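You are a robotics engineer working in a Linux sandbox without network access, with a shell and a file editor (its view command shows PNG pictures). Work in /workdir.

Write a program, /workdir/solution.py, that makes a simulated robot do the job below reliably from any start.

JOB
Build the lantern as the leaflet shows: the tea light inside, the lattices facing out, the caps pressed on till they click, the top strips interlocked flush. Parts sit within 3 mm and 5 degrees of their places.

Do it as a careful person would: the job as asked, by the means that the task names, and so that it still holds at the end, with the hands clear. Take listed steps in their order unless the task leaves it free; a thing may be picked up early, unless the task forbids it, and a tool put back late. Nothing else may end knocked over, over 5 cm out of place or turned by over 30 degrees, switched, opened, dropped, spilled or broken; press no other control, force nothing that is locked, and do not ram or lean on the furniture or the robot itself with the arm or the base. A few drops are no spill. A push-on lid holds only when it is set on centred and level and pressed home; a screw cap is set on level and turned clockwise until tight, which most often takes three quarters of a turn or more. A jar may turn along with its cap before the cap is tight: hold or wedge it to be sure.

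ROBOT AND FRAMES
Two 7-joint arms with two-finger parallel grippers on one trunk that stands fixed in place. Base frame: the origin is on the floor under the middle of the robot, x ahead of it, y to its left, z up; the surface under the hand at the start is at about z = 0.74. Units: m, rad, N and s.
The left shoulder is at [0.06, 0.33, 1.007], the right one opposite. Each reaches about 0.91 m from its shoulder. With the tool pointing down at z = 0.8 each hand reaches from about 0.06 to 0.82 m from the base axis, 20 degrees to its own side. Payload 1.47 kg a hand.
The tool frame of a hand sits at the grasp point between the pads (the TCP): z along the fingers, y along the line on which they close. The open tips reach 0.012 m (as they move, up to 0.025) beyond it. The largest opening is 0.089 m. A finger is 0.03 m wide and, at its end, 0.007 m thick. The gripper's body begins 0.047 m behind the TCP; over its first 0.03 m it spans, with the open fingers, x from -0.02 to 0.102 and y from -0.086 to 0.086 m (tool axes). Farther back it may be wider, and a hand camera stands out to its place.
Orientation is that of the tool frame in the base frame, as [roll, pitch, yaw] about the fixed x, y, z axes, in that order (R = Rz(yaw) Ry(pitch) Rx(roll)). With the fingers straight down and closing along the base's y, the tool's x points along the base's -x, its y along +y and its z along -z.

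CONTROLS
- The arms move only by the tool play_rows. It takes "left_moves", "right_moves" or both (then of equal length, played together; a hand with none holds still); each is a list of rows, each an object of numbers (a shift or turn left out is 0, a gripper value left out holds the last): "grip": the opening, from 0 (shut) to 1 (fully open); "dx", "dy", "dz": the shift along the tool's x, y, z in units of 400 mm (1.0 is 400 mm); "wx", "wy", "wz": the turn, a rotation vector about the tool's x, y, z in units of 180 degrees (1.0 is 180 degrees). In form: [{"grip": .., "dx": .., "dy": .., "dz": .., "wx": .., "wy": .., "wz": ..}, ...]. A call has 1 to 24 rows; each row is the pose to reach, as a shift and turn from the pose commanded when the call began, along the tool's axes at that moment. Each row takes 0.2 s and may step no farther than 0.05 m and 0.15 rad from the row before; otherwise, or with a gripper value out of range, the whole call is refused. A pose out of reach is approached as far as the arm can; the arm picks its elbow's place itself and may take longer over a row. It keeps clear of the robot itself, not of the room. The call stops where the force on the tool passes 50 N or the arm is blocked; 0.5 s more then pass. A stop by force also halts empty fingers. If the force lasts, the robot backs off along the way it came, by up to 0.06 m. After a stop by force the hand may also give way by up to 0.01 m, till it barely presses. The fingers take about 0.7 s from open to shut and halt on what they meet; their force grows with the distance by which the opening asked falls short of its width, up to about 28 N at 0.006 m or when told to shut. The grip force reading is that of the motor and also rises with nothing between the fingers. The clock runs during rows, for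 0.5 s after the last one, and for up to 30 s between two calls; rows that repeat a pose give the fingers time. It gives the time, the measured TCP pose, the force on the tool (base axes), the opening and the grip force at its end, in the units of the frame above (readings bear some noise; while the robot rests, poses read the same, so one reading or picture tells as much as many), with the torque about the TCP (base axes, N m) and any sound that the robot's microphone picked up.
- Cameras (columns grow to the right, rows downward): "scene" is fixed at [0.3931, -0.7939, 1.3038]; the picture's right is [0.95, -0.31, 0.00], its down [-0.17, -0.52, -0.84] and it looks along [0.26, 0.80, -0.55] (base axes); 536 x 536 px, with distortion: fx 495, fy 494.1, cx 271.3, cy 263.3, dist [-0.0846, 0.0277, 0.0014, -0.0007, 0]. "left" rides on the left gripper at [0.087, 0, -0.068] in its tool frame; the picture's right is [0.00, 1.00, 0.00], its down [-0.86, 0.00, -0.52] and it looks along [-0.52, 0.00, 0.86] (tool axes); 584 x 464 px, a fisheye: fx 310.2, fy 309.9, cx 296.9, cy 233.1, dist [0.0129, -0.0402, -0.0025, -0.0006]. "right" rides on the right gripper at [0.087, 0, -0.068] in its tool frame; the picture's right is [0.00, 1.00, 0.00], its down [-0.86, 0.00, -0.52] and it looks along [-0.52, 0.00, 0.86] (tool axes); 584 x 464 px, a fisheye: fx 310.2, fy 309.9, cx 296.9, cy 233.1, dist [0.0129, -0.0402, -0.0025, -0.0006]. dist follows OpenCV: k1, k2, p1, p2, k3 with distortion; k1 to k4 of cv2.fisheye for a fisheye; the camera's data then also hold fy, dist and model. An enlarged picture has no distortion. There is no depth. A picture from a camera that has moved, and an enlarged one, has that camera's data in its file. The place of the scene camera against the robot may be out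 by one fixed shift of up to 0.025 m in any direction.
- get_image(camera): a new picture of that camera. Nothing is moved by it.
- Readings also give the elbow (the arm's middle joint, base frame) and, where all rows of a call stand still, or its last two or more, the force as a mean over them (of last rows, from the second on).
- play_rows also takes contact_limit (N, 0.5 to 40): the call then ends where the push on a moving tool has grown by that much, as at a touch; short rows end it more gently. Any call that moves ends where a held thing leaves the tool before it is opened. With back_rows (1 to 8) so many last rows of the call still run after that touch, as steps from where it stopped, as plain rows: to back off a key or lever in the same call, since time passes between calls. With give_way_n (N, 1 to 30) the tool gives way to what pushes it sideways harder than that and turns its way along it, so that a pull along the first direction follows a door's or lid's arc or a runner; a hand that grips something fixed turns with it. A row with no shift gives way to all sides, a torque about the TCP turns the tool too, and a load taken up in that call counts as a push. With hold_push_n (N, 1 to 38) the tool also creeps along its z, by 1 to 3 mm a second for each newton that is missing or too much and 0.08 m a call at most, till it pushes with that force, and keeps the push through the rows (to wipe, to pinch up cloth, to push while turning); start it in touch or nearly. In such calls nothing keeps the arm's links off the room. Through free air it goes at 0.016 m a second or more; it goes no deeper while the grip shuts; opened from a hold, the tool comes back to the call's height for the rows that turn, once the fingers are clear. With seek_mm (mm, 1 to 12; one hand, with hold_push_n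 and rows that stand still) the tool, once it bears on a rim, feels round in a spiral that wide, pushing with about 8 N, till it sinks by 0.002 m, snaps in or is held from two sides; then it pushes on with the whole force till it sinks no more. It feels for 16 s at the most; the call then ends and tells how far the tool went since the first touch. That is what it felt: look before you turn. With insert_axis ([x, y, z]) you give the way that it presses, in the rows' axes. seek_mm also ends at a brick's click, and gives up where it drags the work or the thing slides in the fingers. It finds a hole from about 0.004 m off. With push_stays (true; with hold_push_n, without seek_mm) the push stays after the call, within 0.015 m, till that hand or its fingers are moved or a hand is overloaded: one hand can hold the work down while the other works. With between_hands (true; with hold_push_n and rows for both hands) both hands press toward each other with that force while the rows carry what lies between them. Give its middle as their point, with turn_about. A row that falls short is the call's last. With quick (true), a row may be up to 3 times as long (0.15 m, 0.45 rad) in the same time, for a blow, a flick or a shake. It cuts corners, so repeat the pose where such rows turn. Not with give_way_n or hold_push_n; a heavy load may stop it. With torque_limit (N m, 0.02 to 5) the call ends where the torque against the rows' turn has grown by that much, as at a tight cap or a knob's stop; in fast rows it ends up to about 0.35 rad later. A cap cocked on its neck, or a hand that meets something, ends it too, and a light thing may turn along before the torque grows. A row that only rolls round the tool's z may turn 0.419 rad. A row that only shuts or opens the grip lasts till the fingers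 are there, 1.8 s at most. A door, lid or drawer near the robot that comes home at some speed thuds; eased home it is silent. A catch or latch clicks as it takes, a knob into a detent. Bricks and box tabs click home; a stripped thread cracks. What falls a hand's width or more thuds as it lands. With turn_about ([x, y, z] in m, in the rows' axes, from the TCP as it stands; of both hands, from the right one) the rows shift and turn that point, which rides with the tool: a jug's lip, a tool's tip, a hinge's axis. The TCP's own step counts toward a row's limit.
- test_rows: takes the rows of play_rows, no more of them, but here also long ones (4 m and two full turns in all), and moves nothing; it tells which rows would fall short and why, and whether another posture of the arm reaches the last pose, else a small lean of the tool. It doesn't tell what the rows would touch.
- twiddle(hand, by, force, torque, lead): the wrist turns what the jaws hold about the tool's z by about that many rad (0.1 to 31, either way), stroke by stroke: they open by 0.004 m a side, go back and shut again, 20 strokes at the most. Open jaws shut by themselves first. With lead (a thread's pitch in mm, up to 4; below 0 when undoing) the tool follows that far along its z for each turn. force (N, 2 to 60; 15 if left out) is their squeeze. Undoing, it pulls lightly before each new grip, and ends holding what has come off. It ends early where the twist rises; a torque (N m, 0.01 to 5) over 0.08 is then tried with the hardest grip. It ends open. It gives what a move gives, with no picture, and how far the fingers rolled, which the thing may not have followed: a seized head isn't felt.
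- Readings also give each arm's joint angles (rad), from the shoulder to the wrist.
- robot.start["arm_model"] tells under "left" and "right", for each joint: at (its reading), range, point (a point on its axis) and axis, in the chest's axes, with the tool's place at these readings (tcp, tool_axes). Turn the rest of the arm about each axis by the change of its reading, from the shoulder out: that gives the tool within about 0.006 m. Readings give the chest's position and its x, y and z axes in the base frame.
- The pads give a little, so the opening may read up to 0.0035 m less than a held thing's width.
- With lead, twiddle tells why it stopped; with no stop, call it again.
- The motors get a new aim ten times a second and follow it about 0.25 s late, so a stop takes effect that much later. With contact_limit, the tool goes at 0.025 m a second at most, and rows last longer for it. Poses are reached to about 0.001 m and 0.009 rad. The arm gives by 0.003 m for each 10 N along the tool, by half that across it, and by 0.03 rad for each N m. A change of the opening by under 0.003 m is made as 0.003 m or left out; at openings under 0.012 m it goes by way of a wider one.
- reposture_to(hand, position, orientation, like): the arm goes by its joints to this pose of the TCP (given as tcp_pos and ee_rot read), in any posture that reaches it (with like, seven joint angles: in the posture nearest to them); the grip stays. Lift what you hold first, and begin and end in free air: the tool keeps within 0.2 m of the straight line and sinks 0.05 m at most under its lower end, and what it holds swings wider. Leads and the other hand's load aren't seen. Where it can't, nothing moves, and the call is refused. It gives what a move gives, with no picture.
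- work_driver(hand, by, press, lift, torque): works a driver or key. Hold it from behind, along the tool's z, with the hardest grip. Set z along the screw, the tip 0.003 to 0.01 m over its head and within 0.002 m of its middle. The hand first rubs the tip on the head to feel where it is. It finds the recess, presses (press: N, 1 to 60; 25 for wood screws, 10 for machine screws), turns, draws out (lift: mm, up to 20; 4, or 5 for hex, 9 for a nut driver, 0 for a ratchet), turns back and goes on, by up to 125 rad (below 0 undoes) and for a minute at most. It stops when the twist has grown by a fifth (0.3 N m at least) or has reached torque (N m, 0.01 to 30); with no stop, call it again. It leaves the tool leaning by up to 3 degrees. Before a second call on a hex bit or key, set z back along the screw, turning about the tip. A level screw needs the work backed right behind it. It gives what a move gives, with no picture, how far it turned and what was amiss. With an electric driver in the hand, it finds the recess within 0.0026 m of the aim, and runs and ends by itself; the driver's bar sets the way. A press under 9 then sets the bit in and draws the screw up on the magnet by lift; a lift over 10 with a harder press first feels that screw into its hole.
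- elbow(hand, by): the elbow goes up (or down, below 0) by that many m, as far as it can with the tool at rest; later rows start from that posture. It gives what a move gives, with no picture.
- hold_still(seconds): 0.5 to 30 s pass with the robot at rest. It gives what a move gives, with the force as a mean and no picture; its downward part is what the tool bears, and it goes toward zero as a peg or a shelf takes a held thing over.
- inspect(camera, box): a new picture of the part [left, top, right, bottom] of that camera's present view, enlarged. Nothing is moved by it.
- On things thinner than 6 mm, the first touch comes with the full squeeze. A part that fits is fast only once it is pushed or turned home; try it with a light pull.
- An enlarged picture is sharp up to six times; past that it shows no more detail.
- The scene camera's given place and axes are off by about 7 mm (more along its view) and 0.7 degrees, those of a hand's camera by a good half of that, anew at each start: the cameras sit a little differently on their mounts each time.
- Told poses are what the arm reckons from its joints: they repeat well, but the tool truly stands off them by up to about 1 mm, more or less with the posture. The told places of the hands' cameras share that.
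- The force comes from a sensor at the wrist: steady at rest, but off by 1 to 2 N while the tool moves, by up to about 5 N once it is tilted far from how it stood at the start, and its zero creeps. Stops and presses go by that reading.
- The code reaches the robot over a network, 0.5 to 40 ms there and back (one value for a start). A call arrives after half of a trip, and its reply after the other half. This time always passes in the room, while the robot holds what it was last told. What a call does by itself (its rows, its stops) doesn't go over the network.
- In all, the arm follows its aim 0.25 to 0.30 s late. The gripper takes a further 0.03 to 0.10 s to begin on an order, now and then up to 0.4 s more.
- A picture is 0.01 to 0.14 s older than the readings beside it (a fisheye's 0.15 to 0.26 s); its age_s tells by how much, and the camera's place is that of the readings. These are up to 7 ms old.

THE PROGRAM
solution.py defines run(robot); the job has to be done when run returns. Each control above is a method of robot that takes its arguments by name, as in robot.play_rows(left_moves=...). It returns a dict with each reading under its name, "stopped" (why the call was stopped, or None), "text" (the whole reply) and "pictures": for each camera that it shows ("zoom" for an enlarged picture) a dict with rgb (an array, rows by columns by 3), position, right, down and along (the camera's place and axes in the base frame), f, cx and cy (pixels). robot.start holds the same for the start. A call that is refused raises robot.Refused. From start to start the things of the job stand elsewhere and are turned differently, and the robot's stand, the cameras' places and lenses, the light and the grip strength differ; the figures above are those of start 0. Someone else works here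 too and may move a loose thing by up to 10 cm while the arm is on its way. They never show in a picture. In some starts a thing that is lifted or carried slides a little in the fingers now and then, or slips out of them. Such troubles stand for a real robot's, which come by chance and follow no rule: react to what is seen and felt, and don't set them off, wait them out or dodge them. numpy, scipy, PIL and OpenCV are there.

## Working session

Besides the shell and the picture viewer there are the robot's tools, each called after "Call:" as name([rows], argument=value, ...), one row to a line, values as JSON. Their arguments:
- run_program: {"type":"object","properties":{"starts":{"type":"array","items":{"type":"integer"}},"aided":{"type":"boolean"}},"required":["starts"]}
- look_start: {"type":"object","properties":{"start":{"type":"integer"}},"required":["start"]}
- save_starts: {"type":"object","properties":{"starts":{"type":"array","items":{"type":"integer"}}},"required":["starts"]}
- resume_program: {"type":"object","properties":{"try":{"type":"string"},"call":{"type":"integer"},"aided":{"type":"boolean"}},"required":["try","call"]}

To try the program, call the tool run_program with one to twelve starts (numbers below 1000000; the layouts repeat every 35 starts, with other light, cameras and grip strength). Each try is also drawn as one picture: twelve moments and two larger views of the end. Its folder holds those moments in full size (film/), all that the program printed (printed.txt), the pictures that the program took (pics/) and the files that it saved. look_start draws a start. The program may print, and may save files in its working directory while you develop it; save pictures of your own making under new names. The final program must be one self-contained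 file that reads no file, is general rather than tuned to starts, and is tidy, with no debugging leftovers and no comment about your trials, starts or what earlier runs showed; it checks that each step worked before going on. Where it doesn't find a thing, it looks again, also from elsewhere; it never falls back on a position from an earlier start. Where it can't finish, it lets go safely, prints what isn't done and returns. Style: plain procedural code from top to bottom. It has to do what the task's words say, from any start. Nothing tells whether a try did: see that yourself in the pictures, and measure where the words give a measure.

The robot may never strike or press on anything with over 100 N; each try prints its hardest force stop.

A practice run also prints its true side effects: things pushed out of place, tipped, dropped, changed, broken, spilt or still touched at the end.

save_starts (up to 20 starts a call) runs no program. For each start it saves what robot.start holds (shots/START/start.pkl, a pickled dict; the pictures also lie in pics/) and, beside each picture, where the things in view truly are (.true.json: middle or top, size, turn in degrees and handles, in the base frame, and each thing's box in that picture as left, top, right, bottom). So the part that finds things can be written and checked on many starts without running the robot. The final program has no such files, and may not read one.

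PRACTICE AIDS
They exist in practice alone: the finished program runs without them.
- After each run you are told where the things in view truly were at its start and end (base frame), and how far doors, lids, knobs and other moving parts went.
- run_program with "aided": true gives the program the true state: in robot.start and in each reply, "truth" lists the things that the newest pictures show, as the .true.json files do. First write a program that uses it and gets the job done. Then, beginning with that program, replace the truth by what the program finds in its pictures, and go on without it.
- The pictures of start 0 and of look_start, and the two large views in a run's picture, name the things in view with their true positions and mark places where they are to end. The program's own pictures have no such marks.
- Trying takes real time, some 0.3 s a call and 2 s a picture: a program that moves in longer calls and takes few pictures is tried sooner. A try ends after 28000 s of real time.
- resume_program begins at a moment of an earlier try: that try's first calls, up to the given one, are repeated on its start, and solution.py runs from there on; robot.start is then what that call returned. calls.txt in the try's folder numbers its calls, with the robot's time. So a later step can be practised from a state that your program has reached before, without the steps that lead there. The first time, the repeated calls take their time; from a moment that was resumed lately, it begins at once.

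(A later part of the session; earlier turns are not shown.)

```bash
cd /workdir && cat src/k_lost.py
```

```text
# ---------------------------------------------------------------- finding a part that has gone astray

COLOUR_LOW, COLOUR_STEP, COLOUR_BINS = np.array([-0.3, -1.0, -2.4]), np.array([0.04, 0.04, 0.2]), (40, 40, 20)
VOXEL = 4 * MM
OTHER_STRIP = {"lower strip": "upper strip", "upper strip": "lower strip"}
STRIP_OVER = pose(UP * 16 * MM, turn((np.pi, 0, 0)))


def sight_lines(picture):
    """The directions in which every second pixel looks."""
    rows, columns = np.indices(picture["rgb"].shape[:2])[:, ::2, ::2]
    offsets = np.dstack([columns - picture["cx"], rows - picture["cy"]])
    angles = np.linspace(0, 1.2, 200)
    radii = pixels(picture, np.c_[np.sin(angles), 0 * angles, np.cos(angles)])[:, 0] - picture["cx"]
    angle = np.interp(np.linalg.norm(offsets, axis=2), radii, angles)
    return np.dstack([unit(offsets) * np.sin(angle)[..., None], np.cos(angle)]) @ picture["camera"][:3, :3].T


def expected_view(picture):
    """What every second pixel should show, by all that is known: its distance, and a mask for each name of a thing."""
    eye, rays = picture["camera"][:3, 3], sight_lines(picture)
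    depth = (cell["table"] - eye[2]) / np.minimum(rays[..., 2], -0.01)
    labels = on_table(eye + depth[..., None] * rays, 0).astype(int)
    things = [(k, [B]) for k, B in enumerate(cell["fixtures"])] + [("hand", placed(np.eye(4), picture["screens"], 0.004))]
    things += [(part["kind"].split()[-1], solid(part)) for part in cell["parts"] if not part.get("lost")]
    names = ["beyond", "table"] + list({name: None for name, _ in things})
    for name, boxes in things:
        for T, half in boxes:
            way = T[:3, 3] - eye
            cone = rays @ way > np.sqrt(way @ way - half @ half) if way @ way > half @ half else np.ones_like(depth, bool)
            hits = ray_hits(eye, rays[cone], T, half)
            labels[cone] = np.where(hits < depth[cone], names.index(name), labels[cone])
            depth[cone] = np.minimum(hits, depth[cone])
    return depth, {name: labels == k for k, name in enumerate(names) if name != "hand"}


def colour_bins(picture):
    bins = np.clip((tints(picture)[::2, ::2, [0, 2, 3]] - COLOUR_LOW) / COLOUR_STEP, 0, np.array(COLOUR_BINS) - 1)
    return np.ravel_multi_index(np.moveaxis(bins.astype(int), -1, 0), COLOUR_BINS)


def learn_colours(pictures):
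    """For each name of a thing, how common each colour is on it."""
    counts = {}
    for picture in pictures:
        bins = colour_bins(picture)
        for name, mask in expected_view(picture)[1].items():
            counts[name] = counts.get(name, 0) + np.bincount(bins[ndimage.binary_erosion(mask)], minlength=np.prod(COLOUR_BINS))
    return {name: ndimage.gaussian_filter(count.reshape(COLOUR_BINS) / max(count.sum(), 1), (0.8, 0.8, 1.6)).ravel()
            for name, count in counts.items()}


def evidence(kind, pictures, points):
    """For points in space, from 1 if all pictures show this kind's colours there in place of the expected ones, to -1.
    The colours of the latest survey are expected too (the racks' emptied holes), if the part is too small to have tinged them."""
    own, latest = cell["colours"][kind.split()[-1]] + 5e-5, cell["latest colours"] if kind in SMALL else {}
    total, count = np.zeros(points.shape[:-1]), np.zeros(points.shape[:-1])
    for picture in pictures:
        (depth, masks), bins = expected_view(picture), colour_bins(picture)
        votes, counted = np.zeros(depth.shape), np.zeros(depth.shape)
        for name, mask in masks.items():
            usual = (cell["colours"][name] + latest.get(name, cell["colours"][name])) / 2
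            vote = np.clip(np.log(own[bins] / (usual[bins] + 2e-5)) / 2.5, -1, 1)
            inner = ndimage.binary_erosion(mask, iterations=2)
            votes += np.where(inner, vote, np.minimum(vote, 0.2)) * mask
            counted += mask * (0.3 if name == "beyond" else 1.0)
        votes *= np.where(votes < 0, 2, 1)
        for slab in (slice(k, k + 10) for k in range(0, len(points), 10)):
            local = apply(inverse(picture["camera"]), points[slab])
            uv = pixels(picture, local)
            shown = inside(picture, uv) & (local[..., 2] > 0.45 * np.linalg.norm(local, axis=-1))
            column, row = np.round(uv[shown] / 2).astype(int).T
            distance = np.linalg.norm(local[shown], axis=1)
            weight = counted[row, column] * (distance < depth[row, column]) * (0.3 / distance) ** 2
            total[slab][shown] += weight * votes[row, column]
            count[slab][shown] += weight
    return np.maximum((total - 0.2) / (count + 0.5), -1)


def grid(low, high, step):
    return np.stack(np.meshgrid(*(np.arange(a, b, step) for a, b in zip(low, high)), indexing="ij"), axis=-1)


def middle_of(kind):
    points = corners(SHAPES[kind]["boxes"])
    return (points.min(axis=0) + points.max(axis=0)) / 2


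def size_of(kind):
    """How far a part reaches from its middle."""
    return np.linalg.norm(corners(SHAPES[kind]["boxes"]) - middle_of(kind), axis=1).max()


def body_points(kind, count=120):
    """Points spread through a part's solid, about its middle."""
    boxes, random = SHAPES[kind]["boxes"], np.random.default_rng(0)
    volumes = np.array([half.prod() for _, half in boxes])
    chosen = random.choice(len(boxes), count, p=volumes / volumes.sum())
    return np.array([apply(boxes[k][0], boxes[k][1] * np.sin(random.uniform(-2, 2, 3))) for k in chosen]) - middle_of(kind)


def likely_spots(part, pictures):
    """The middles of the lumps of this part's colours that nothing accounts for, the likeliest first."""
    ground = map_points(cell["table"])[cell["area"]]
    points = grid(ground.min(axis=0) + UP * 0.003, ground.max(axis=0) + UP * 0.21, 1.5 * VOXEL)
    signs = evidence(part["kind"], pictures, points) * on_table(points, 0)
    labels, count = ndimage.label(signs > 0.25, np.ones((3, 3, 3)))
    index = np.arange(count) + 1
    spots = points[0, 0, 0] + 1.5 * VOXEL * np.reshape(ndimage.center_of_mass(signs, labels, index), (-1, 3))
    worth = np.sqrt(ndimage.sum(signs - 0.2, labels, index)) / (0.3 + np.linalg.norm(spots[:, :2] - part["pose"][:2, 3], axis=1))
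    print("  spots", spots[np.argsort(-worth)[:3]].round(3).tolist(), np.sort(worth)[::-1][:3])
    return spots[np.argsort(-worth)]


def likely_poses(kind, pictures, spot):
    """How well a part can fill what the pictures show near the spot, and the poses that do so: different ones of any
    slant, the best first, and then the best for each way in which it can rest on the table."""
    body, size, random = body_points(kind), size_of(kind), np.random.default_rng(0)
    step = min(VOXEL, size / 10)
    points = grid(spot - 1.5 * size - 0.02, spot + 1.5 * size + 0.02, step)
    signs = np.where(points[..., 2] < cell["table"], -1, evidence(kind, pictures, points))

    def filling(middles, turns):
        at = (middles[:, None] + body @ turns.transpose(0, 2, 1) - points[0, 0, 0]) / step
        return ndimage.map_coordinates(signs, np.moveaxis(at, -1, 0), order=1, cval=-1).mean(axis=1)

    def climb(middles, turns, shifts, swings, counts):
        scores = filling(middles, turns)
        for count, scale in zip(counts, (0.25, 0.15, 0.08, 0.04)):
            best = np.argsort(-scores)[:count]
            middles, turns, scores = middles[best], turns[best], scores[best]
            for _ in range(15):
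                moved = middles + 0.6 * scale * size * random.normal(size=(count, 3)) * shifts
                turned = turn(scale * random.normal(size=(count, 3)) * swings) @ turns
                new = filling(moved, turned)
                better = new > scores
                middles[better], turns[better], scores[better] = moved[better], turned[better], new[better]
        return [(scores[k], pose(middles[k] - turns[k] @ middle_of(kind), turns[k])) for k in np.argsort(-scores)]

    chance = np.maximum(ndimage.gaussian_filter(signs, 1).ravel(), 0) ** 2 + 1e-9
    middles = random.choice(points.reshape(-1, 3), 6000, p=chance / chance.sum())
    turns = Rotation.from_quat(random.normal(size=(6000, 4))).as_matrix()
    slanted, poses = climb(middles, turns, 1, 1, (1500, 600, 400, 300)), []
    top = slanted[0][0]
    for score, T in slanted:
        if score > top - 0.4 * max(top, 0.3) and len(poses) < 40 and all(np.linalg.norm(T[:3, 2] - other[:3, 2]) > 0.35 for other in poses):
            poses.append(T)
    for up in [UP, (1, 0, 0)] + [(0, 1, 0)] * (kind == "panel" or kind.endswith("strip")):
        rest = laid(kind, np.eye(4), np.array(up))
        lying = np.c_[middles[:1000, :2], np.full(1000, apply(rest, middle_of(kind))[2])]
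        poses.append(climb(lying, turn(UP * random.uniform(0, 7, (1000, 1))) @ rest[:3, :3], 1 - UP, UP, (100, 60, 30, 20))[0][1])
    print("  filling", top.round(2), len(poses))
    return top, poses


def poses_on_base(pictures):
    """Poses in which a post may lie on the base, where its colour does not give it away: those whose edges show best."""
    middle, found = apply(the_base()["pose"], UP * 0.022), []
    shifts = grid((-0.072, -0.072, 0), (0.073, 0.073, 0.001), 0.004).reshape(-1, 3) @ the_base()["pose"][:3, :3].T
    for yaw in np.arange(72) * 5 * DEG:
        T = shifted(resting("post", turn(UP * yaw) @ turn((0, np.pi / 2, 0)), middle[:2]), UP * 0.022)
        scores = np.zeros(len(shifts))
        for picture in pictures:
            points, normals, weights = (values[::3] for values in visible_edges(picture, SHAPES["post"], T, []))
            if len(points):
                scores += edge_values(picture, 0, project(picture, apply(T, points) + shifts[:, None]), normals) @ weights / weights.sum()
        found += [(scores[k], shifted(T, shifts[k])) for k in np.argsort(-scores)[:40]]
    poses = []
    for _, T in sorted(found, key=lambda guess: -guess[0]):
        if (len(poses) < 20 and not any(near(T, other, 0.008, 6 * DEG) for other in poses)
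                and gaps([T], SHAPES["post"]["boxes"], obstacles())[0] > -0.004):
            poses.append(T)
    return poses


def turned_over(kind, T):
    """Poses that fill nearly the same room as T."""
    quarters = {"post": [(0, 0, spin) for spin in (0.25, 0.5, 0.75, 1, 2, 3)] + [(2, 0, 0)], "panel": [(0, 1, 0)], "frame": [(2, 0, 0)]}.get(kind, [(2, 0, 0)])
    quarters += [(1, 0, 0), (-1, 0, 0)] * kind.endswith("strip")
    return [T @ pose(middle_of(kind), turn(np.array(quarter) * np.pi / 2)) @ pose(-middle_of(kind)) for quarter in quarters]


def fit_views(part, guess, pictures, search, level_only=False):
    """Fit a part that may lie in any way to several pictures in turn. Returns its pose and mean match."""
    kind, T, matches = part["kind"], guess, []
    swing = np.clip(0.12 / size_of(kind), 2, 8)
    spread = np.array([2, 2, 0.8, 0.15, 0.15, swing] if level_only else [2, 2, 2, swing, swing, 0.01 if kind in ROUND else swing])
    for scale, picture in itertools.product((1, 0.4), pictures):
        pivot = pose(apply(T, middle_of(kind)), None if level_only else T[:3, :3])
        T, match = fit_shape(picture, SHAPES[kind], T, scale * spread, screens_for(picture, part), pivot, search and scale == 1)
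        matches.append(match)
    return T, np.mean(sorted(matches[len(pictures):])[-3:])


def hole_seen(T, pictures):
    """From 1 if the pictures show a dark hole where a cap at T has it, to -1 if they show none; 0 if it is turned away."""
    circle = np.array([(np.cos(angle), np.sin(angle), 0) for angle in np.arange(12) * np.pi / 6]) * MM
    votes = []
    for picture in pictures:
        if dot(unit(picture["camera"][:3, 3] - T[:3, 3]), T[:3, 2]) < -0.4:
            colours = from_above(picture, picture["rgb"], apply(T, np.array([3 * circle, 7.3 * circle])), 0)
            hole, rim = np.log(np.median(colours.mean(axis=2), axis=1) + 8)
            votes.append(np.clip((rim - hole - 0.2) / 0.2, -1, 1))
    return np.mean(votes or [0])


def best_pose(part, guesses, pictures):
    """The pose that matches the pictures best, from among the guesses, their look-alikes and the rests near them; with its
    worth. A pose counts for less if it sinks into things, floats or is another part's, and for more if it lies squarely."""
    kind, others = part["kind"], obstacles(part)
    supports = [B for B in others if not any(B is sheet for sheet in cell["leaflet"])]
    taken = [apply(other["pose"], middle_of(other["kind"])) for other in cell["parts"]
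             if other is not part and not other.get("lost") and other["kind"].split()[-1] == kind.split()[-1]]

    def worth(fit):
        T, match = fit
        sunk = cell["table"] - corners(placed(T, SHAPES[kind]["boxes"]))[:, 2].min()
        afloat = gaps([T], SHAPES[kind]["boxes"], supports)[0]
        buried = -gaps([T], SHAPES[kind]["boxes"], others)[0] * (abs(T[2, 2]) < 0.98)
        twin = any(np.linalg.norm(apply(T, middle_of(kind)) - middle) < min(0.1 * size_of(kind) + 0.002, 0.006) for middle in taken)
        match += 0.15 * hole_seen(T, pictures) if kind == "cap" else 0
        return match - 40 * max(sunk - 0.003, afloat - 0.004, 0.4 * (buried - 0.006), 0) - twin + 0.05 * (settled(kind, T) is not T)

    fits = sorted((fit_views(part, T, pictures, False) for T in guesses), key=worth, reverse=True)
    fits += [fit_views(part, T, pictures, True) for T in [T for T, _ in fits[:3]] + guesses[:3]]
    rests = [nearest_rest(kind, T) for T, _ in sorted(fits, key=worth, reverse=True)[:3]]
    fits += [fit_views(part, T, pictures, True, True) for T in rests + [T for T in guesses[-3:] if settled(kind, T) is not T]]
    best = max(fits, key=worth)
    for _ in range(3):
        before, best = best, max([best] + [fit_views(part, T, pictures, True) for T in turned_over(kind, best[0])], key=worth)
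        if worth(best) < worth(before) + 0.02:
            break
    print("  fits", np.sort([worth(fit) for fit in fits])[::-1][:8], round(worth(best), 2))
    return best[0], worth(best)


def resting(kind, rotation, at=(0, 0)):
    """The pose of a part that rests on the table, turned like that, with its middle over that place."""
    lowest = (corners(SHAPES[kind]["boxes"]) @ rotation[2]).min()
    return pose(np.r_[at - (rotation @ middle_of(kind))[:2], cell["table"] - lowest], rotation)


def laid(kind, T, up):
    """The pose of a part at T that is let down on the table with this direction of its own upward."""
    up = T[:3, :3] @ up
    return resting(kind, turn(unit(np.cross(up, UP)) * np.arccos(np.clip(up[2], -1, 1))) @ T[:3, :3], apply(T, middle_of(kind))[:2])


def nearest_rest(kind, T):
    ups = np.array([UP, unit(T[2, :3] * (1, 1, 0))]) if kind in ROUND else np.r_[np.eye(3), -np.eye(3)]
    return laid(kind, T, ups[np.argmax(ups @ T[2, :3])])


def settled(kind, T):
    """T, made exact if the part lies squarely on the table."""
    exact, points = nearest_rest(kind, T), corners(SHAPES[kind]["boxes"])
    return exact if np.linalg.norm(apply(exact, points) - apply(T, points), axis=1).max() < 2.7 * MM else T


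def head_up(kind, T):
    """A panel is alike at both ends: of its two poses, the one that has the top end higher."""
    return T @ pose(2 * middle_of(kind), turn((0, np.pi, 0))) if kind == "panel" and T[2, 2] < 0 else T


def upright(part):
    return part["pose"][2, 2] > np.cos(0.3 * DEG)


def study(part, guess, surveyed=()):
    """Look from all sides at where the part may be. Returns the worth of its likeliest pose there, that pose and the pictures."""
    kind, spot, close = part["kind"], apply(guess, middle_of(part["kind"])), []
    part.update(lost=False, pose=guess)
    for way in np.arange(4) * np.pi / 2 + cell["surveys"]:
        try:
            hand = view_from(spot, 0.2 + 0.6 * size_of(kind), (0.6 * np.cos(way), 0.6 * np.sin(way), -1))
            close.append(look(hand, corners([(pose(spot), np.array([1, 1, 0.3]) * (size_of(kind) + 0.035))])))
        except Trouble as trouble:
            print("Trouble:", trouble)
    part["lost"] = True
    if len(close) < 2:
        return 0.0, part["pose"], close
    guesses = [guess] + likely_poses(kind, close + list(surveyed), spot)[1]
    if kind == "post" and np.linalg.norm(spot - the_base()["pose"][:3, 3]) < 0.14:
        guesses[2:2] = poses_on_base(close)
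    T, worth = best_pose(part, guesses, close)
    for picture in close:
        trace(picture, SHAPES[kind], screens_for(picture, part), T, T, worth, None)
    return worth, T, close


def adopt(part, worth, T, close, surveyed=()):
    """Take it that the part lies as study() has found, if that is sure enough; and tell its sides apart."""
    if worth < 0.72:
        return
    kind, T = part["kind"], head_up(part["kind"], T)
    if kind.endswith("strip") and T[2, 2] < -0.5:
        part["kind"], T = OTHER_STRIP[kind], T @ STRIP_OVER
    part.pop("notches", None)
    part.update(lost=False, pose=settled(kind, T))
    if kind == "post":
        tell_grooves(part, close)
    if kind == "panel":
        tell_lattice(part, close + showing(part, surveyed))
    print("found", part["kind"], round(worth, 2), apply(part["pose"], middle_of(kind)).round(4).tolist(), part["pose"][2, :3], part["pose"] is T)


def examine(part):
    """Find how a part lies that has been moved; it counts as lost if it is not about where it should be."""
    adopt(part, *study(part, part["pose"]))


def ground_cells(boxes, margin):
    """The map's cells under the boxes."""
    cells = np.zeros(MAP_SIZE, np.uint8)
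    for B in boxes:
        at = np.round((corners(placed(np.eye(4), [B], margin))[:, :2] - MAP_CORNER) / MAP_STEP).astype(np.int32)
        cv2.fillConvexPoly(cells, cv2.convexHull(at[:, ::-1].copy()), 1)
    return cells > 0


def find_lantern(pictures):
    """Find the base anew by its footprint."""
    base, occupied = the_base(), occupancy(pictures, cell["table"] + 7 * MM) * cell["area"]
    loose = [B for part in cell["parts"] if not part.get("lost") and "seat" not in part for B in solid(part)]
    occupied[ground_cells(cell["fixtures"] + loose, 4 * MM) & (occupied > -0.5)] = 0
    T = take_footprint(occupied, "base", 0.55)
    if T is None:
        raise Trouble("the base is not to be found")
    turned = yaw_of(inverse(base["pose"]) @ T)
    move_lantern(T @ level(0, 0, 0, wrap(turned, np.pi / 2) - turned))
    base["lost"] = False


def find_part(part, pictures):
    """Look closely at the places where the survey's pictures show something like the part, and at the base for a post."""
    kind, last_known, best = part["kind"], part["pose"], (0.0, part["pose"], [])
    fillings = [likely_poses(kind, pictures, spot) for spot in likely_spots(part, pictures)[:4]]
    guesses = [fillings[k][1][0] for k in np.argsort([0.2 * rank - filling for rank, (filling, _) in enumerate(fillings)])]
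    if kind == "post":
        guesses.insert(1, shifted(resting(kind, turn((0, np.pi / 2, 0)), the_base()["pose"][:2, 3]), UP * 0.022))
    for guess in guesses:
        best = max(best, study(part, guess, pictures), key=lambda finding: finding[0])
        if best[0] > 0.9:
            break
    adopt(part, *best, pictures)
    if part["lost"]:
        part["pose"] = last_known
        raise Trouble("the %s is not to be found" % kind)


def find_again():
    """Survey the table anew for the parts that are not where they were."""
    pictures = survey()
    for part in cell["parts"]:
        points = apply(part["pose"], body_points(part["kind"]) + middle_of(part["kind"]))[None]
        bare = np.array([from_above(picture, tints(picture)[..., 1], points, -1)[0] for picture in pictures]) > 0.03
        if "seat" not in part and (bare.sum(axis=0) >= 2).mean() > 0.4:
            part["lost"] = True
    if the_base().get("lost"):
        find_lantern(pictures)
    cell["latest colours"] = learn_colours(pictures)
    for part in [part for part in cell["parts"] if part.get("lost")]:
        find_part(part, pictures)
```

```bash
cd /workdir && cat src/l_right.py src/z_run.py
```

```text
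# ---------------------------------------------------------------- putting a fallen part right

SLIDE_CELLS = 2


def other_rests(kind):
    """The sides, other than its foot, from which a fallen part can be stood up."""
    if kind.endswith("strip"):
        return [turn((0, angle, 0)) for angle in (np.pi / 2, -np.pi / 2)]
    count = 8 if kind in ROUND else 4
    rests = [turn((np.pi / 2, 0, 0)) @ turn(UP * 2 * np.pi * k / count) for k in range(count)]
    return rests[1::2] if kind == "panel" else rests


def holds(part):
    """The grasps for which the fingers have room where the part lies; more room costs less."""
    choices = any_grasps(part["kind"])
    picks = part["pose"] @ np.array([grasp["closing"] for grasp in choices])
    others, found = obstacles(part), []
    for k in np.flatnonzero(workable(picks, choices[0]["thickness"])):
        clear = gaps([picks[k], backed_off(picks[k])], gripper_boxes(choices[k]["width"]), others[1:]).min()
        if clear > 1.5 * MM:
            found.append(dict(choices[k], cost=choices[k]["cost"] + 60 * max(0.005 - clear, 0)))
    return found


def stand_up(part, others, choices=None, hands=HANDS):
    """A plan for standing the part up where it is, or None."""
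    kind = part["kind"]
    targets = [resting(kind, turn(UP * yaw) @ rest, part["pose"][:2, 3]) for rest in standing(kind) for yaw in yaws_for(kind, rest)[:4]]
    return plan(part, targets, HOVER, others, choices or any_grasps(kind), hands)


def plan_righting(part):
    """How to put a part down so that it can be taken to its place, or else stood up, from there; or None."""
    kind = part["kind"]
    chosen = plan_aside(part, standing(kind), onward=plan_fit) if upright(part) else None
    choices = [] if chosen else holds(part)
    if choices:
        chosen = plan_aside(part, standing(kind), onward=plan_fit, choices=choices)
    if choices and not chosen and not near_rest(part, other_rests(kind)):
        chosen = plan_aside(part, other_rests(kind), onward=stand_up, choices=choices)
    return chosen


def near_rest(part, rests):
    """Whether the part lies in one of the rests, and could be stood up from there."""
    return max(rest[2] @ part["pose"][2, :3] for rest in rests) > 0.9 and stand_up(part, obstacles(part)) is not None


# A panel does not stand safely by itself. So it is stood on the table between fingers that are open just this far,
# and these slide along its faces to its top.
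CAGE = 0.0125


def facing(choices, side):
    """Those grasps of a panel that have the tool's y (1), or its opposite (-1), towards the paper."""
    return [grasp for grasp in choices if grasp["pose"][1, 1] * side > 0]


def top_grasps(side):
    return [grasp for grasp in facing(grasps("panel"), side) if grasp["closing"] is grasp["pose"]]


def useful_sides(panel):
    """The hands and sides with which a panel gets into a free place."""
    return [(hand, side) for hand, side in itertools.product(HANDS, (1, -1))
            if any(plan_fit(dict(panel, pose=T), obstacles(panel), top_grasps(side), [hand]) for T in free_seats("panel"))]


def cage_way(T, start, grasp):
    """The tool's poses from the start, round the corner of the panel at T, to the grasp."""
    pads = pose(UP * 0.016)
    first, last = inverse(T) @ start @ pads, grasp["pose"] @ pads
    corner = np.array([np.clip(1.3 * first[0, 3], -0.048, 0.048), 0, 0.12])
    swing = to_vector(last @ inverse(first))[3:]
    return np.array([T @ pose((1 - f) ** 2 * first[:3, 3] + 2 * f * (1 - f) * corner + f ** 2 * last[:3, 3],
                              turn(f * swing) @ first[:3, :3]) @ inverse(pads) for f in np.arange(1, 23) / 22])


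def plan_regrip(panel):
    """How to stand a fallen panel up and take it on from there in the same hand, or None."""
    def onward(stood, others):
        then = plan_fit(stood, others, top_grasps(side), [hand])
        if then:
            way = cage_way(stood["pose"], stood["tool"], then["grasp"])
            if ease(hand, way).min() > 0 and room(hand, way, CAGE, others + solid(stood)).min() > 1.5 * MM:
                return then
        return None

    choices = holds(panel)
    for hand, side in useful_sides(panel) if choices else []:
        chosen = facing(choices, side) and plan_aside(panel, standing("panel"), (), onward, facing(choices, side), [hand])
        if chosen:
            return chosen
    return None


def fit_by_regrip(panel, chosen):
    """Take a fallen panel to its place as plan_regrip() has chosen."""
    hand, grasp = chosen["hand"], chosen["then"]["grasp"]
    print("regrip", hand, round(chosen["grasp"]["cost"], 2), panel["pose"][:2, 3], chosen["spot"][:2, 3], chosen["spot"][2, :3])
    if pick(hand, panel, chosen["grasp"]):
        set_down(hand, chosen["spot"])
        set_opening(hand, CAGE)
        if play(hand, cage_way(panel["pose"], cell["command"][hand], grasp), contact_limit=8):
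            let_go(hand)
            panel["lost"] = True
            raise Trouble("the fingers do not slide along the panel")
        take_up(hand, panel, grasp)
        fit_held(hand, chosen["then"]["target"])


def slide_cell(kind, T):
    """The cell of the search below that stands for the pose T."""
    return tuple(map_cells(apply(T, middle_of(kind))) // SLIDE_CELLS)


def slide_search(kind, start, firm, movable=()):
    """The cheapest ways for sliding a part from the start to every place, keeping off the firm boxes and, where that is
    no great detour, off the movable ones. Returns each cell's cost (as a length) and the cell before it."""
    tall = [B for B in firm if corners([B])[:, 2].max() > cell["table"] + 0.03]
    burden = 1.0 * ground_cells(firm, 0) + 3.0 * ground_cells(tall, 0) + 0.02 * ground_cells(movable, 0.002)
    burden += 0.01 * ground_cells(firm, 0.008) + 0.002 * ground_cells(tall, 0.03) + 0.002 * ~cell["area"]
    reach = 55
    there = shifted(start, np.r_[MAP_CORNER + reach * MAP_STEP, 0] - apply(start, middle_of(kind)))
    footprint = ground_cells(placed(there, SHAPES[kind]["boxes"]), -0.001)[:2 * reach + 1, :2 * reach + 1]
    prices = 1 + 0.5 * cv2.filter2D(burden, -1, footprint.astype(float)) + 5000 * (cell["inland"] == 0)
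    prices = SLIDE_CELLS * MAP_STEP * prices[::SLIDE_CELLS, ::SLIDE_CELLS]
    cells, steps = np.arange(prices.size).reshape(prices.shape), [(1, 0), (0, 1), (1, 1), (1, -1)]
    ends = np.array([np.roll(cells, step, (0, 1)).ravel() for step in steps])
    lengths = np.linalg.norm(steps, axis=1)[:, None] * (prices.ravel() + prices.ravel()[ends]) / 2
    graph = sparse.csr_matrix((lengths.ravel(), (np.tile(cells.ravel(), len(steps)), ends.ravel())))
    costs, before = csgraph.dijkstra(graph, False, cells[slide_cell(kind, start)], return_predecessors=True)
    return costs.reshape(prices.shape), before


def slide_way(kind, start, goal, costs, before):
    """The shifts, in small steps, that take a part from the start to the goal."""
    chain = [np.ravel_multi_index(slide_cell(kind, goal), costs.shape)]
    while before[chain[-1]] >= 0:
        chain.append(before[chain[-1]])
    stops = np.transpose(np.unravel_index(chain[::-1], costs.shape)) * SLIDE_CELLS * MAP_STEP
    stops = np.array([(0, 0), *ndimage.gaussian_filter1d(stops - stops[0], 2, axis=0, mode="nearest")[2:-2:2], (goal - start)[:2, 3]])
    return np.c_[stops, np.zeros(len(stops))]


def rack_under(panel):
    """The rack on which a fallen panel can be pressed level and slid along, and where to press; or None twice."""
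    offsets = grid((-0.04, 0, -0.054), (0.041, 0.001, 0.055), 0.009).reshape(-1, 3)
    spots = apply(panel["pose"], middle_of("panel") + offsets[np.argsort(np.linalg.norm(offsets, axis=1))])
    for rack in cell["fixtures"] if abs(panel["pose"][2, 1]) > np.cos(25 * DEG) else []:
        beyond = abs(apply(inverse(rack[0]), spots)) - rack[1]
        over = (beyond[:, :2].max(axis=1) < -0.008) & (beyond[:, 2] > 0)
        if over.any() and corners([rack])[:, 2].max() < cell["table"] + 0.03:
            return rack, spots[over][0]
    return None, None


def press_spots(part):
    """Where the finger tips may press on a part to drag it, with their costs. A panel that is propped, but not well up on
    a rack, is best taken low, so that its prop stays; a steep one can only be taken by its top."""
    kind, T = part["kind"], part["pose"]
    if kind == "frame":
        return [(0, apply(T, point * MM)) for point, _, _ in grip_spots(kind)]
    middle = apply(T, middle_of(kind))
    if kind == "post" or kind.endswith("strip"):
        return [(2 * abs(along), middle + along * T[:3, 2 * (kind == "post")]) for along in (0, -0.025, 0.025, -0.05, 0.05)]
    if kind != "panel" or abs(T[2, 1]) > np.cos(2 * DEG):
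        return [(0, middle)]
    if rack_under(part)[0]:
        return [(0, rack_under(part)[1])]
    downhill = unit(T[:3, 1] * T[2, 1] - UP)
    if abs(T[2, 1]) < np.cos(25 * DEG):
        return [(0, apply(T, 0.95 * np.sign(T[2, :3]) * (abs(T[2, :3]) > 0.2) * (0.0485, 0, 0.062) + middle_of(kind)))]
    return [(0.2, middle), (0, middle + 0.025 * downhill)]


def top_of(part, spot):
    """The part's highest point round a spot, or None if it is not there."""
    eyes = spot + [(x, y, 0.2) for x in (-0.005, 0, 0.005) for y in (-0.005, 0, 0.005)]
    drop = min(ray_hits(eyes, -UP, *B).min() for B in solid(part))
    return spot + UP * (0.2 - drop) if np.isfinite(drop) else None


def plan_drag(part, way):
    """The longest stretch of the way along which a hand can drag the part: that stretch, the hand and its poses; or None."""
    tops = [(cost, top_of(part, spot)) for cost, spot in press_spots(part)]
    stances = [(0.0, 0), (0.3, 0), (0.6, 0)] + [(-0.32, -12), (-0.5, -12), (0.8, 12)] * (part["kind"] in ROUND)
    for count in (60, 36, 24, 14, 8, 4):
        options = [(cost + abs(lean) + 0.05 * abs(across), np.array([shifted(tips_on(top, yaw, lean, across), shift) for shift in way[:count]]))
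                   for cost, top in tops if top is not None and on_table(top + way[:count], 0).all()
                   for lean, across in stances for yaw in np.arange(12) * np.pi / 6]
        found = first_workable(options, 0, obstacles(part)[1:])
        if found:
            return (way[:count], *found)
    return None


def drag(part, way, hand, poses):
    """Press the finger tips on the part and take it along the way; then see where it and those that it touched are."""
    print("drag", part["kind"], hand, len(way), apply(part["pose"], middle_of(part["kind"]))[:2].round(3).tolist(), way[-1].round(3).tolist(), poses[0][2, 2])
    touched = [other for other in cell["parts"] if other is not part and other["kind"] in SMALL + ("frame",) and "seat" not in other
               and gaps([shifted(part["pose"], shift) for shift in way], SHAPES[part["kind"]]["boxes"], solid(other)).min() < 0.003]
    travel(hand, shifted(poses[0], UP * 0.03), 0)
    if feel(hand, -UP * 0.04, 3, 0.003):
        start, done, stalls = tool(hand), 0, 0
        while done < len(way) and stalls < 2:
            rows = [shifted(start, shift + UP * (cell["command"][hand] - start)[2, 3]) for shift in way[done:done + 6]]
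            reached = done + 6
            if play(hand, rows, hold_push_n=8, contact_limit=15):
                reached = 1 + np.argmin(np.linalg.norm(way[:, :2] - (tool(hand) - start)[:2, 3], axis=1))
            stalls, done = 0 if reached > done + 1 else stalls + 1, max(done, reached)
        part["pose"] = shifted(part["pose"], (tool(hand) - start)[:3, 3] * (1, 1, 0))
    nudge(hand, pose(UP * BACK_OFF))
    for moved in [part] + touched:
        examine(moved)


def drag_clear(part):
    """Drag the part to where it has more room. Returns whether there was a way to."""
    kind, start, others = part["kind"], part["pose"], obstacles(part)[1:]
    search = slide_search(kind, start, others)
    lying = shifted(start, -np.r_[apply(start, middle_of(kind))[:2], corners(solid(part))[:, 2].min()])
    for margin in (0.026, 0.008):
        goals = free_spots(placed(lying, SHAPES[kind]["boxes"]), [0], others, margin) @ lying
        costs = [search[0][slide_cell(kind, goal)] + 0.1 * k / len(goals) for k, goal in enumerate(goals)]
        for k in [k for k in np.argsort(costs) if np.linalg.norm((goals[k] - start)[:2, 3]) > 0.025][:5]:
            found = plan_drag(part, slide_way(kind, start, goals[k], *search))
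            if found:
                drag(part, *found)
                return True
    return False


def drag_to_edge(panel):
    """Do one move towards sliding a fallen panel part way over the table's edge, where it can be taken by its faces:
    clear its way, or drag it. Returns whether there was one."""
    flat, boxes = laid("panel", panel["pose"], np.array([0, np.copysign(1, panel["pose"][2, 1]), 0])), SHAPES["panel"]["boxes"]
    propped = panel["pose"][2, 3] + panel["pose"][2, :3] @ middle_of("panel") > cell["table"] + 0.006
    movable = [part for part in cell["parts"] if part["kind"] in SMALL + ("frame",) and "seat" not in part
               and (not propped or gaps([flat], boxes, solid(part))[0] > 0)]
    others, middle, tries = obstacles(panel, *movable), apply(flat, middle_of("panel")), 0
    rack = rack_under(panel)[0]
    search = slide_search("panel", flat, [B for B in others[1:] if B is not rack], [B for part in movable for B in solid(part)])
    rim = map_points(middle[2])[(cell["inland"] > 0.003) & (cell["inland"] < 0.005) & (np.indices(MAP_SIZE).sum(axis=0) % 10 == 0)]
    goals = [shifted(flat, point - middle) for point in rim if point[0] < 0.7 and np.linalg.norm(point - middle) > 0.012]
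    sides = useful_sides(panel) or list(itertools.product(HANDS, (1, -1)))
    for goal in sorted(goals, key=lambda goal: search[0][slide_cell("panel", goal)]):
        if gaps([goal], boxes, others[1:])[0] < 0.004 or not any(
                stand_up(dict(panel, pose=goal), others, facing(any_grasps("panel"), side), [hand]) for hand, side in sides):
            continue
        way = slide_way("panel", flat, goal, *search)
        needed = [B for shift in [*way[::3], way[-1]] for B in placed(shifted(flat, shift), boxes)]
        blocking = [part for part in movable if gaps([np.eye(4)], solid(part), needed)[0] < 0.002]
        if blocking:
            chosen = plan_aside(blocking[0], standing(blocking[0]["kind"]), placed(np.eye(4), needed, 0.015))
            if chosen:
                set_aside(blocking[0], chosen)
                return True
        found = plan_drag(panel, way)
        if found:
            drag(panel, *found)
            return True
        tries += 1
        if tries == 12:
            break
    return drag_clear(panel)


# ---------------------------------------------------------------- the job

def advance(part):
    """Take a part to its place, or else put it where it can be taken on from. Returns whether there was a way to."""
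    ways = [(plan_fit, fit_part), (plan_righting, set_aside)]
    if part["kind"] == "panel":
        ways.insert(1, (plan_regrip, fit_by_regrip))
    for make_plan, carry_out in ways:
        chosen = make_plan(part)
        if chosen:
            carry_out(part, chosen)
            return True
    return False


def fit_next(kind):
    """Do one move towards putting a part of this kind into a free place. Fallen ones come first, as they may be in the way,
    then the farthest. One that the fingers can't take is dragged: at once if it is by the lantern, or else last."""
    loose = [part for part in of_kind(kind) if "seat" not in part]
    if not loose:
        loose = [min((part for part in of_kind(OTHER_STRIP[kind]) if "seat" not in part), key=lambda part: part["pose"][0, 3])]
        loose[0].update(kind=kind, pose=loose[0]["pose"] @ STRIP_OVER, notches=0)
    loose.sort(key=lambda part: (upright(part), -part["pose"][0, 3]))
    for part, (name, seat) in itertools.product(loose, free_places(kind)):
        if sits(kind, part["pose"], the_base()["pose"] @ seat):
            part.update(place=name, seat=seat, pose=the_base()["pose"] @ seat, clicked=False)
            return
    shove = drag_to_edge if kind == "panel" else drag_clear
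    for part in loose:
        by_lantern = gaps([np.eye(4)], solid(part), lantern_room(the_base()["pose"]))[0] < 0.025
        if advance(part) or by_lantern and not upright(part) and shove(part):
            return
    if not any(shove(part) for part in loose):
        raise Trouble("the fingers get no hold of the %s" % kind)


def empty_hand(hand):
    """Put the held part back; where there is no way there, lower it onto whatever is below."""
    part = cell["held"][hand]
    try:
        put_back(hand)
    except Trouble:
        if hand in cell["held"]:
            feel(hand, -UP * (tool(hand)[2, 3] - cell["table"]), 4)
            let_go(hand)
        part["lost"] = True


def tidy_up():
    """Empty the hands, and find the parts that have gone astray."""
    for hand in list(cell["held"]):
        empty_hand(hand)
    if any(part.get("lost") for part in cell["parts"]):
        find_again()


def attempt(step, *arguments):
    """Do a step. After a trouble, tidy up and try it anew."""
    for _ in range(5):
        try:
            tidy_up()
            return step(*arguments)
        except Trouble as trouble:
            print("Trouble:", trouble)
    raise Trouble("gave up on %s" % step.__name__.replace("_", " "))


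def build():
    attempt(take_stock)
    attempt(set_base)
    for kind in SINK:
        for _ in range(25):
            if free_places(kind):
                attempt(fit_next, kind)
        if free_places(kind):
            raise Trouble("not every %s got to its place" % kind)
        if kind == "cap":
            for cap in of_kind("cap"):
                attempt(press_cap, cap)


def withdraw(hand):
    """Leave the hand empty and well clear of the table."""
    try:
        if hand in cell["held"]:
            empty_hand(hand)
        park(hand)
    except Trouble as trouble:
        print("Trouble:", trouble)
        nudge(hand, pose(UP * max(0.0, 1.05 - tool(hand)[2, 3])))


def run(robot):
    begin(robot)
    try:
        build()
        print("The lantern is built.")
    except Exception as trouble:
        print("The lantern is not finished:", trouble)
        print("Not fitted:", ", ".join(kind for kind in SINK if free_places(kind)) or "nothing")
        print("Caps not pressed home:", 4 - sum(cap.get("clicked", False) for cap in of_kind("cap")))
    for hand in HANDS:
        withdraw(hand)
```

```bash
cd /workdir && cat src/g_move.py; cat tmp/mock.py
```

```text
# ---------------------------------------------------------------- moving without touching

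def tip_reach(width):
    """How far the finger tips stand beyond the TCP at this opening."""
    return 0.0253 - 0.055 + np.sqrt(0.055 ** 2 - (width / 2 - 0.0095) ** 2)


def gripper_boxes(width):
    w, tip = width / 2 / MM, tip_reach(width) / MM
    boxes = [box(-22, 22, -52, 52, -80, -47), box(-38, 38, -52, 52, -150, -80), box(-58, -35, -20, 20, -120, -80),
             box(76, 106, -16, 16, -95, -58), box(35, 100, -15, 15, -125, -80), box(-50, 50, -50, 50, -300, -150)]
    for s in (1, -1):
        boxes += [box(-15, 15, s * w, s * (w + 7), tip - 38, tip), box(-11, 11, s * w, s * (w + 15), tip - 50, tip - 8),
                  box(-11, 11, s * w, s * (w + 30), tip - 60, tip - 33), box(-11, 11, s * w, s * (w + 48), -85, tip - 48)]
    return boxes


def solid(part):
    return placed(part["pose"], SHAPES[part["kind"]]["boxes"])


def obstacles(*spared):
    """The boxes of all that stands on the table, and of the table itself."""
    boxes = [cell["top"]] + cell["fixtures"]
    for part in cell["parts"]:
        if not part.get("lost") and not any(part is other for other in spared):
            boxes += solid(part)
    return boxes


def gaps(poses, boxes, others):
    """For each pose, how far the boxes that ride with it stay from the other boxes (0.03 m at most)."""
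    if len(poses) > 400:
        return np.concatenate([gaps(poses[k:k + 400], boxes, others) for k in range(0, len(poses), 400)])
    A, a = np.asarray(poses)[:, None] @ np.array([T for T, _ in boxes]), np.array([half for _, half in boxes])
    B, b = np.array([T for T, _ in others]), np.array([half for _, half in others])
    middles = np.einsum("mji,nkmj->nkmi", B[:, :3, :3], A[:, :, None, :3, 3] - B[:, :3, 3])
    rough = np.linalg.norm(np.maximum(abs(middles) - b, 0), axis=-1) - np.linalg.norm(a, axis=1)[:, None]
    n, k, m = np.nonzero(rough < 0.03)
    own = A[n, k, :3, :3].transpose(0, 2, 1) @ B[m, :3, :3]
    crossed = unit(np.cross(np.eye(3)[:, None], own[:, None])).reshape(-1, 9, 3)
    axes = np.concatenate([np.broadcast_to(np.eye(3), own.shape), own, crossed], axis=1)
    apart = abs(dot(axes, middles[n, k, m, None])) - dot(abs(axes), b[m, None]) - dot(abs(axes @ own.transpose(0, 2, 1)), a[k, None])
    result = np.full(len(A), 0.03)
    np.minimum.at(result, n, np.where(dot(axes, axes) > 0.5, apart, -1).max(axis=1, initial=-1))
    return result


def room(hand, poses, width, others, load=()):
    """The clearance at each pose of the hand, its load, the wrist and the forearm, which bows out to the arm's own side."""
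    poses, forearms = np.array(poses), np.array(poses)
    wrist, across, slope = arm_posture(hand, poses)
    along = np.cos(slope)[:, None] * poses[:, :3, 2] + np.sin(slope)[:, None] * across
    hinge = np.cross(across, poses[:, :3, 2])
    forearms[:, :3] = np.stack([along, hinge, np.cross(along, hinge), wrist], axis=-1)
    arm = [box(*[-50, 50] * 3), box(-200, 40, 0, 95 if hand == "left" else -95, -40, 40)]
    return np.minimum(gaps(poses, gripper_boxes(width) + list(load), others), gaps(forearms, arm, others))


def find_way(hand, start, goal, width, others, load):
    """Poses to pass on the way to the goal (the last of them), or None."""
    ends = np.array([start, goal])
    end_room, end_ease = room(hand, ends, width, others, load), ease(hand, ends)

    def free(stops, slack):
        poses = np.array([T for a, b in zip([start] + stops, stops) for T in between(hand, a, b, 0.012, 0.07)])
        if ease(hand, poses).min() < min(0.05, end_ease.min() - 0.02):
            return False
        from_ends = np.linalg.norm((poses[:, None] - ends) * (0.07, 0.07, 0.07, 1), axis=(-2, -1))
        least = np.maximum(end_room - slack, np.minimum(end_room - 0.001, 0.0015))
        needed = np.minimum(0.018, (least + 0.2 * np.maximum(from_ends - 0.03 - 5 * slack, 0)).min(axis=1))
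        return all((room(hand, poses[k::4], width, others, load) > needed[k::4]).all() for k in range(min(4, len(poses))))

    def raised(T, height, spread):
        yaw, lean = yaw_and_lean(hand, T)
        inward = unit((cell["shoulder"][hand] - T[:3, 3]) * (1, 1, 0))
        place = np.r_[T[:2, 3], max(height, T[2, 3])] + spread * (0.1 * random.random() * inward + random.normal(0, 0.03, 3))
        return aim(place, yaw, lean * (1 - spread * random.random()) - spread * 0.4 * random.random() * inward[:2])

    random = np.random.default_rng(0)
    lowest = min(start[2, 3], goal[2, 3])
    ways = [[goal]]
    if hand in cell["held"] and start[2, 3] < cell["table"] + 0.1 < goal[2, 3]:  # A part is carried no higher than it has to be.
        for share, rise in itertools.product((0.75, 0.6, 0.45, 0.3), (0.01, 0.04)):
            over = between(hand, raised(start, goal[2, 3] + rise, 0), raised(goal, goal[2, 3] + rise, 0), 0.01)
            ways.append([shifted(start, UP * (0.01 + rise)), over[int(share * len(over))], over[-1], goal])
    ways += [[raised(start, z, 0), raised(goal, z, 0), goal] for z in np.arange(lowest + 0.03, 1.15, 0.03)]
    ways += [[raised(start, z, spread), raised(goal, z, spread), goal]
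             for spread in np.linspace(0.1, 1.5, 150) for z in [random.uniform(lowest, 1.17)]]
    return next((stops for slack in (0.001, 0.004, 0.012) for stops in ways if free(stops, slack)), None)


def load_of(hand):
    held = cell["held"].get(hand)
    return placed(held["grip"], SHAPES[held["kind"]]["boxes"]) if held else []


def way_to(hand, goal, width=None):
    """A free way for the hand and its load while the fingers go to that opening, or None."""
    closing = [] if width is None or width > opening(hand) else gripper_boxes(width)[6:]
    return find_way(hand, cell["command"][hand], goal, max(opening(hand), width or 0), obstacles(cell["held"].get(hand)), load_of(hand) + closing)


def follow(hand, stops, width=None):
    """Take the hand along a way. Returns whether it got to its end."""
    stopped = play(hand, [T for a, b in zip([cell["command"][hand]] + stops, stops) for T in between(hand, a, b) + [b]], width)
    miss = to_vector(inverse(cell["command"][hand]) @ tool(hand))
    astray = np.linalg.norm(miss[:3]) > 0.008 or np.linalg.norm(miss[3:]) > 0.04
    cell["command"][hand] = cell["command"][hand] @ from_vector(miss * (1 if astray else 0.4))
    check_hold(hand)
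    return not stopped and not astray


def winding(hand):
    """How far the shoulder's first joint is turned from the middle of its range."""
    return abs(cell["reading"][hand + "_joint angles"][0])


def park(hand):
    """Take the hand out to the side, and unwind its shoulder there if need be: at once, or else bit by bit."""
    T, side = PARKED[hand], 1 if hand == "left" else -1
    if np.linalg.norm(tool(hand) - T) > 0.1:
        stops = way_to(hand, T)
        if stops is None:
            raise Trouble("no free way for the %s hand" % hand)
        follow(hand, stops)
    relaxed, share = np.array([0, -0.4, 0.65 * side, 1.9, 0.25 * side, 1.55, 0]), 1.0
    for _ in range(6):
        if winding(hand) < 1.0 and np.linalg.norm(tool(hand) - T) < 0.1:
            break
        angles = np.array(cell["reading"][hand + "_joint angles"])
        print("  unwind", hand, angles, share)
        try:
            call("reposture_to", hand=hand, position=T[:3, 3].tolist(), orientation=Rotation.from_matrix(T[:3, :3]).as_euler("xyz").tolist(),
                 like=(angles + share * (relaxed - angles)).tolist())
            cell["command"][hand], share = tool(hand), 1.0
        except Trouble:
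            share /= 2
        check_hold(hand)


def travel(hand, goal, width=None):
    """Take the hand to the goal, with the other one out of the way. A goal that it misses is shunned from then on.
    The fingers go to that opening under way; in the open, if they have no room for it here; at once, if they are too wide for the goal."""
    park(other_hand(hand))
    for again in (False, True):
        if again or winding(hand) > 1.6 or width is not None and room(hand, [cell["command"][hand]], width, obstacles())[0] < 0:
            park(hand)
        if width is not None and width < opening(hand) - 0.003 and room(hand, [goal], opening(hand), obstacles())[0] < 0.01:
            set_opening(hand, width)
        stops = way_to(hand, goal, width)
        if stops is None:
            break
        if follow(hand, stops, width):
            return
    cell["missed"][hand].append(goal)
    raise Trouble("the %s hand does not get there" % hand)


def nudge(hand, change):
    """Move the hand a little, by a shift and turn in the base frame."""
    goal = change @ cell["command"][hand]
    play(hand, between(hand, cell["command"][hand], goal, 0.012, 0.05) + [goal])
    check_hold(hand)


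def feel(hand, shift, force, step=0.005):
    """Go straight on by the shift, in steps that long, and stop at a touch of that force. Returns whether there was one."""
    count = int(np.linalg.norm(shift) / step) + 1
    stopped = play(hand, [shifted(cell["command"][hand], shift * (k + 1) / count) for k in range(count)], contact_limit=force)
    check_hold(hand)
    return bool(stopped)


def set_opening(hand, width):
    play(hand, [cell["command"][hand]], width)


def check_hold(hand):
    """Keep track of the held part, and notice if it has left the fingers."""
    part = cell["held"].get(hand)
    if part:
        part["pose"] = tool(hand) @ part["grip"]
        if opening(hand) < part["thickness"] - 4 * MM or "held thing" in (cell["reading"]["stopped"] or ""):
            del cell["held"][hand]
            part["lost"] = True
            raise Trouble("the %s is not in the fingers" % part["kind"])


PARKED = {"left": aim((0.33, 0.6, 1.12), np.pi + 0.7), "right": aim((0.33, -0.6, 1.12), np.pi - 0.7)}
"""Kinematic stand-in for the robot: runs the planning code on saved layouts with random changes. usage: mock.py srcdir first last"""
import sys, glob, pickle, time, os, io, contextlib, traceback
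os.environ["OMP_NUM_THREADS"]=os.environ["OPENBLAS_NUM_THREADS"]="1"
for _f in sorted(glob.glob(sys.argv[1]+'/*.py')): exec(compile(open(_f).read(),_f,'exec'))
np.set_printoptions(precision=3,suppress=True,linewidth=170)
RUNS={}
for d in sorted(glob.glob('/workdir/runs/0[3-9]*_start*')):
    S=sorted(glob.glob(d+'/snap_*.pkl'))
    if len(S)>3 and int(S[0][-8:-4])<10: RUNS[int(d.split('start')[-1])%35]=S
M={}
def note(*a): M['notes'].append(' '.join(map(str,a)))
def print(*a):
    if a and str(a[0]).startswith(('Trouble','The lantern is not')): note(*a,'@',M.get('where',''))
def put(hand,T,w):
    r=cell['reading']; r[hand+'_tcp_pos']=T[:3,3].copy(); r[hand+'_ee_rot']=Rotation.from_matrix(T[:3,:3]).as_euler('xyz'); r[hand+'_width']=w; cell['command'][hand]=T
def play(hand,poses,width=None,**o):
    w0=opening(hand); w1=w0 if width is None else max(width,M['block'])
    caller=sys._getframe(1).f_code.co_name
    if caller in ('go','follow') and hand not in cell['held']:
        P=[cell['command'][hand]]+list(poses); oth=obstacles()
        for k in range(1,len(P)):
            for lag in (0.0,0.35):
                w=w0+np.clip(w1-w0,*(np.array([-1,1])*0.127*max(0.2*k+0.2-lag,0)))
                if k<8 and abs(w1-w0)>0.003:
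                    g=gaps([P[k]],gripper_boxes(w),oth)[0]
                    if g<-0.001: note('HIT',round(g*1000,1),'row',k,'w',round(w0,3),round(w1,3),sys._getframe(3).f_code.co_name); break
    put(hand,poses[-1],w1); M['rows']+=len(poses); M['calls']+=1
    if o.get('contact_limit')==18: cell['snaps']+=1
    return None
def winding(hand): return 0
def look(hand,points): return dict(tool=tool(hand))
def moved(part):
    if M['victim'] is not part: return False
    M['victim']=None; r=M['r']
    for _ in range(200):
        a=r.uniform(0,7); T=shifted(part['pose'],r.uniform(0.03,0.1)*np.array([np.cos(a),np.sin(a),0]))@level(0,0,0,r.uniform(-0.5,0.5))
        B=SHAPES[part['kind']]['boxes']; mem=[part]+(seated() if part['kind']=='base' else [])
        if on_table(corners(placed(T,B)),0.01).all() and gaps([T],B,obstacles(*mem)[1:])[0]>0.006:
            note('moved',part['kind'],part['pose'][:2,3],T[:2,3])
            if part['kind']=='base': move_lantern(T)
            part.update(pose=T,lost=True); return True
    return False
def locate_lantern(picture,doubt=1):
    if moved(the_base()): raise Trouble('the lantern is not where it was')
    if doubt>1:
        r=M['r']
        for _ in range(50):
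            T=shifted(the_base()['pose'],np.r_[r.normal(0,0.002,2),0])@level(0,0,0,r.normal(0,6)*DEG)
            if gaps([T],SHAPES['base']['boxes'],obstacles(the_base(),*seated())[1:])[0]>0: move_lantern(T); break
    return the_base()['pose']
def locate_place(picture,kind,seat): return locate_lantern(picture)@seat
def locate_held(picture,hand): p=cell['held'][hand]; p['pose']=tool(hand)@p['grip']
def locate_part(picture,part,lengthwise=2.5):
    if moved(part): raise Trouble('the %s is not where it was'%part['kind'])
    return part['pose']
def tell_notches(part,pictures): return False
def check_seat(hand,part,seat): part['pose']=the_base()['pose']@seat
def examine(part): pass
def find_again():
    for hand,side in (('right',-1),('left',1)):
        for x,y,z,yaw,lx,ly in SURVEY[:1]+SURVEY[-1:]: travel(hand,aim((x,0.065+side*(y-0.065),z),np.pi+side*yaw*DEG,(lx,side*ly)),FULL_OPENING)
    for p in cell['parts']:
        if p.get('lost'):
            p['lost']=False
            if p['kind']!='base':
                n=0
                for way in np.arange(4)*np.pi/2+2:
                    try: view_from(apply(p['pose'],middle_of(p['kind'])),0.2+0.6*size_of(p['kind']),(0.6*np.cos(way),0.6*np.sin(way),-1)); n+=1
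                    except Trouble as t: note('view',t)
_take_up,_let_go,_fit_next=take_up,let_go,fit_next
def take_up(hand,part,grasp): M['block']=grasp['thickness']; _take_up(hand,part,grasp)
def let_go(hand): M['block']=0; _let_go(hand)
def fit_next(kind): M['where']=kind; _fit_next(kind)
def take_stock(): pass
def drag_clear(part): note('DRAG',part['kind'],part['pose'][:2,3],the_base()['pose'][:2,3]); return False
def one(seed):
    lay=sorted(RUNS)[seed%len(RUNS)]; r=np.random.default_rng(seed); cell.clear()
    for f in RUNS[lay][1:]:
        cell.update(pickle.load(open(f,'rb')))
        if 'colours' in cell: break
    cell['leaflet']=[B for B in cell['fixtures'] if abs(B[1][1]-0.212)<1e-6]; cell['missed']={h:[] for h in HANDS}; note_table(cell['area'])
    cell['reading']={'stopped':None}
    shift=np.r_[r.normal(0,0.006,2),0]
    for h in HANDS:
        put(h,cell['command'][h],FULL_OPENING); cell['reading'].update({h+'_contact_force':[0,0,30],h+'_finger_force':0,h+'_joint angles':[0]*7})
    for p in cell['parts']:
        p['pose']=shifted(p['pose'],np.r_[r.normal(0,0.001,2),0])
    M.update(notes=[],block=0,rows=0,calls=0,r=r,where='base')
    C=[p for p in cell['parts'] if p['kind'] in SMALL]+of_kind('frame')+of_kind('light')+3*of_kind('base')
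    M['victim']=C[r.integers(len(C))] if seed%5 else None
    t=time.time(); ok=True
    try: build()
    except Trouble as e: ok=False; note('GAVE UP',e)
    except Exception: ok=False; note(traceback.format_exc()[-400:])
    if not ok: pickle.dump(dict(cell),open('/workdir/tmp/mock_%d.pkl'%seed,'wb'))
    sys.stdout.write('%d L%d %s rows %d calls %d cpu %.0f | %s\n'%(seed,lay,'ok' if ok else 'FAIL',M['rows'],M['calls'],time.time()-t,' | '.join(M['notes']))); sys.stdout.flush()
if __name__=='__main__':
    for seed in (range(int(sys.argv[2]),int(sys.argv[3])) if len(sys.argv)==4 else map(int,sys.argv[2].split(','))): one(seed)
```

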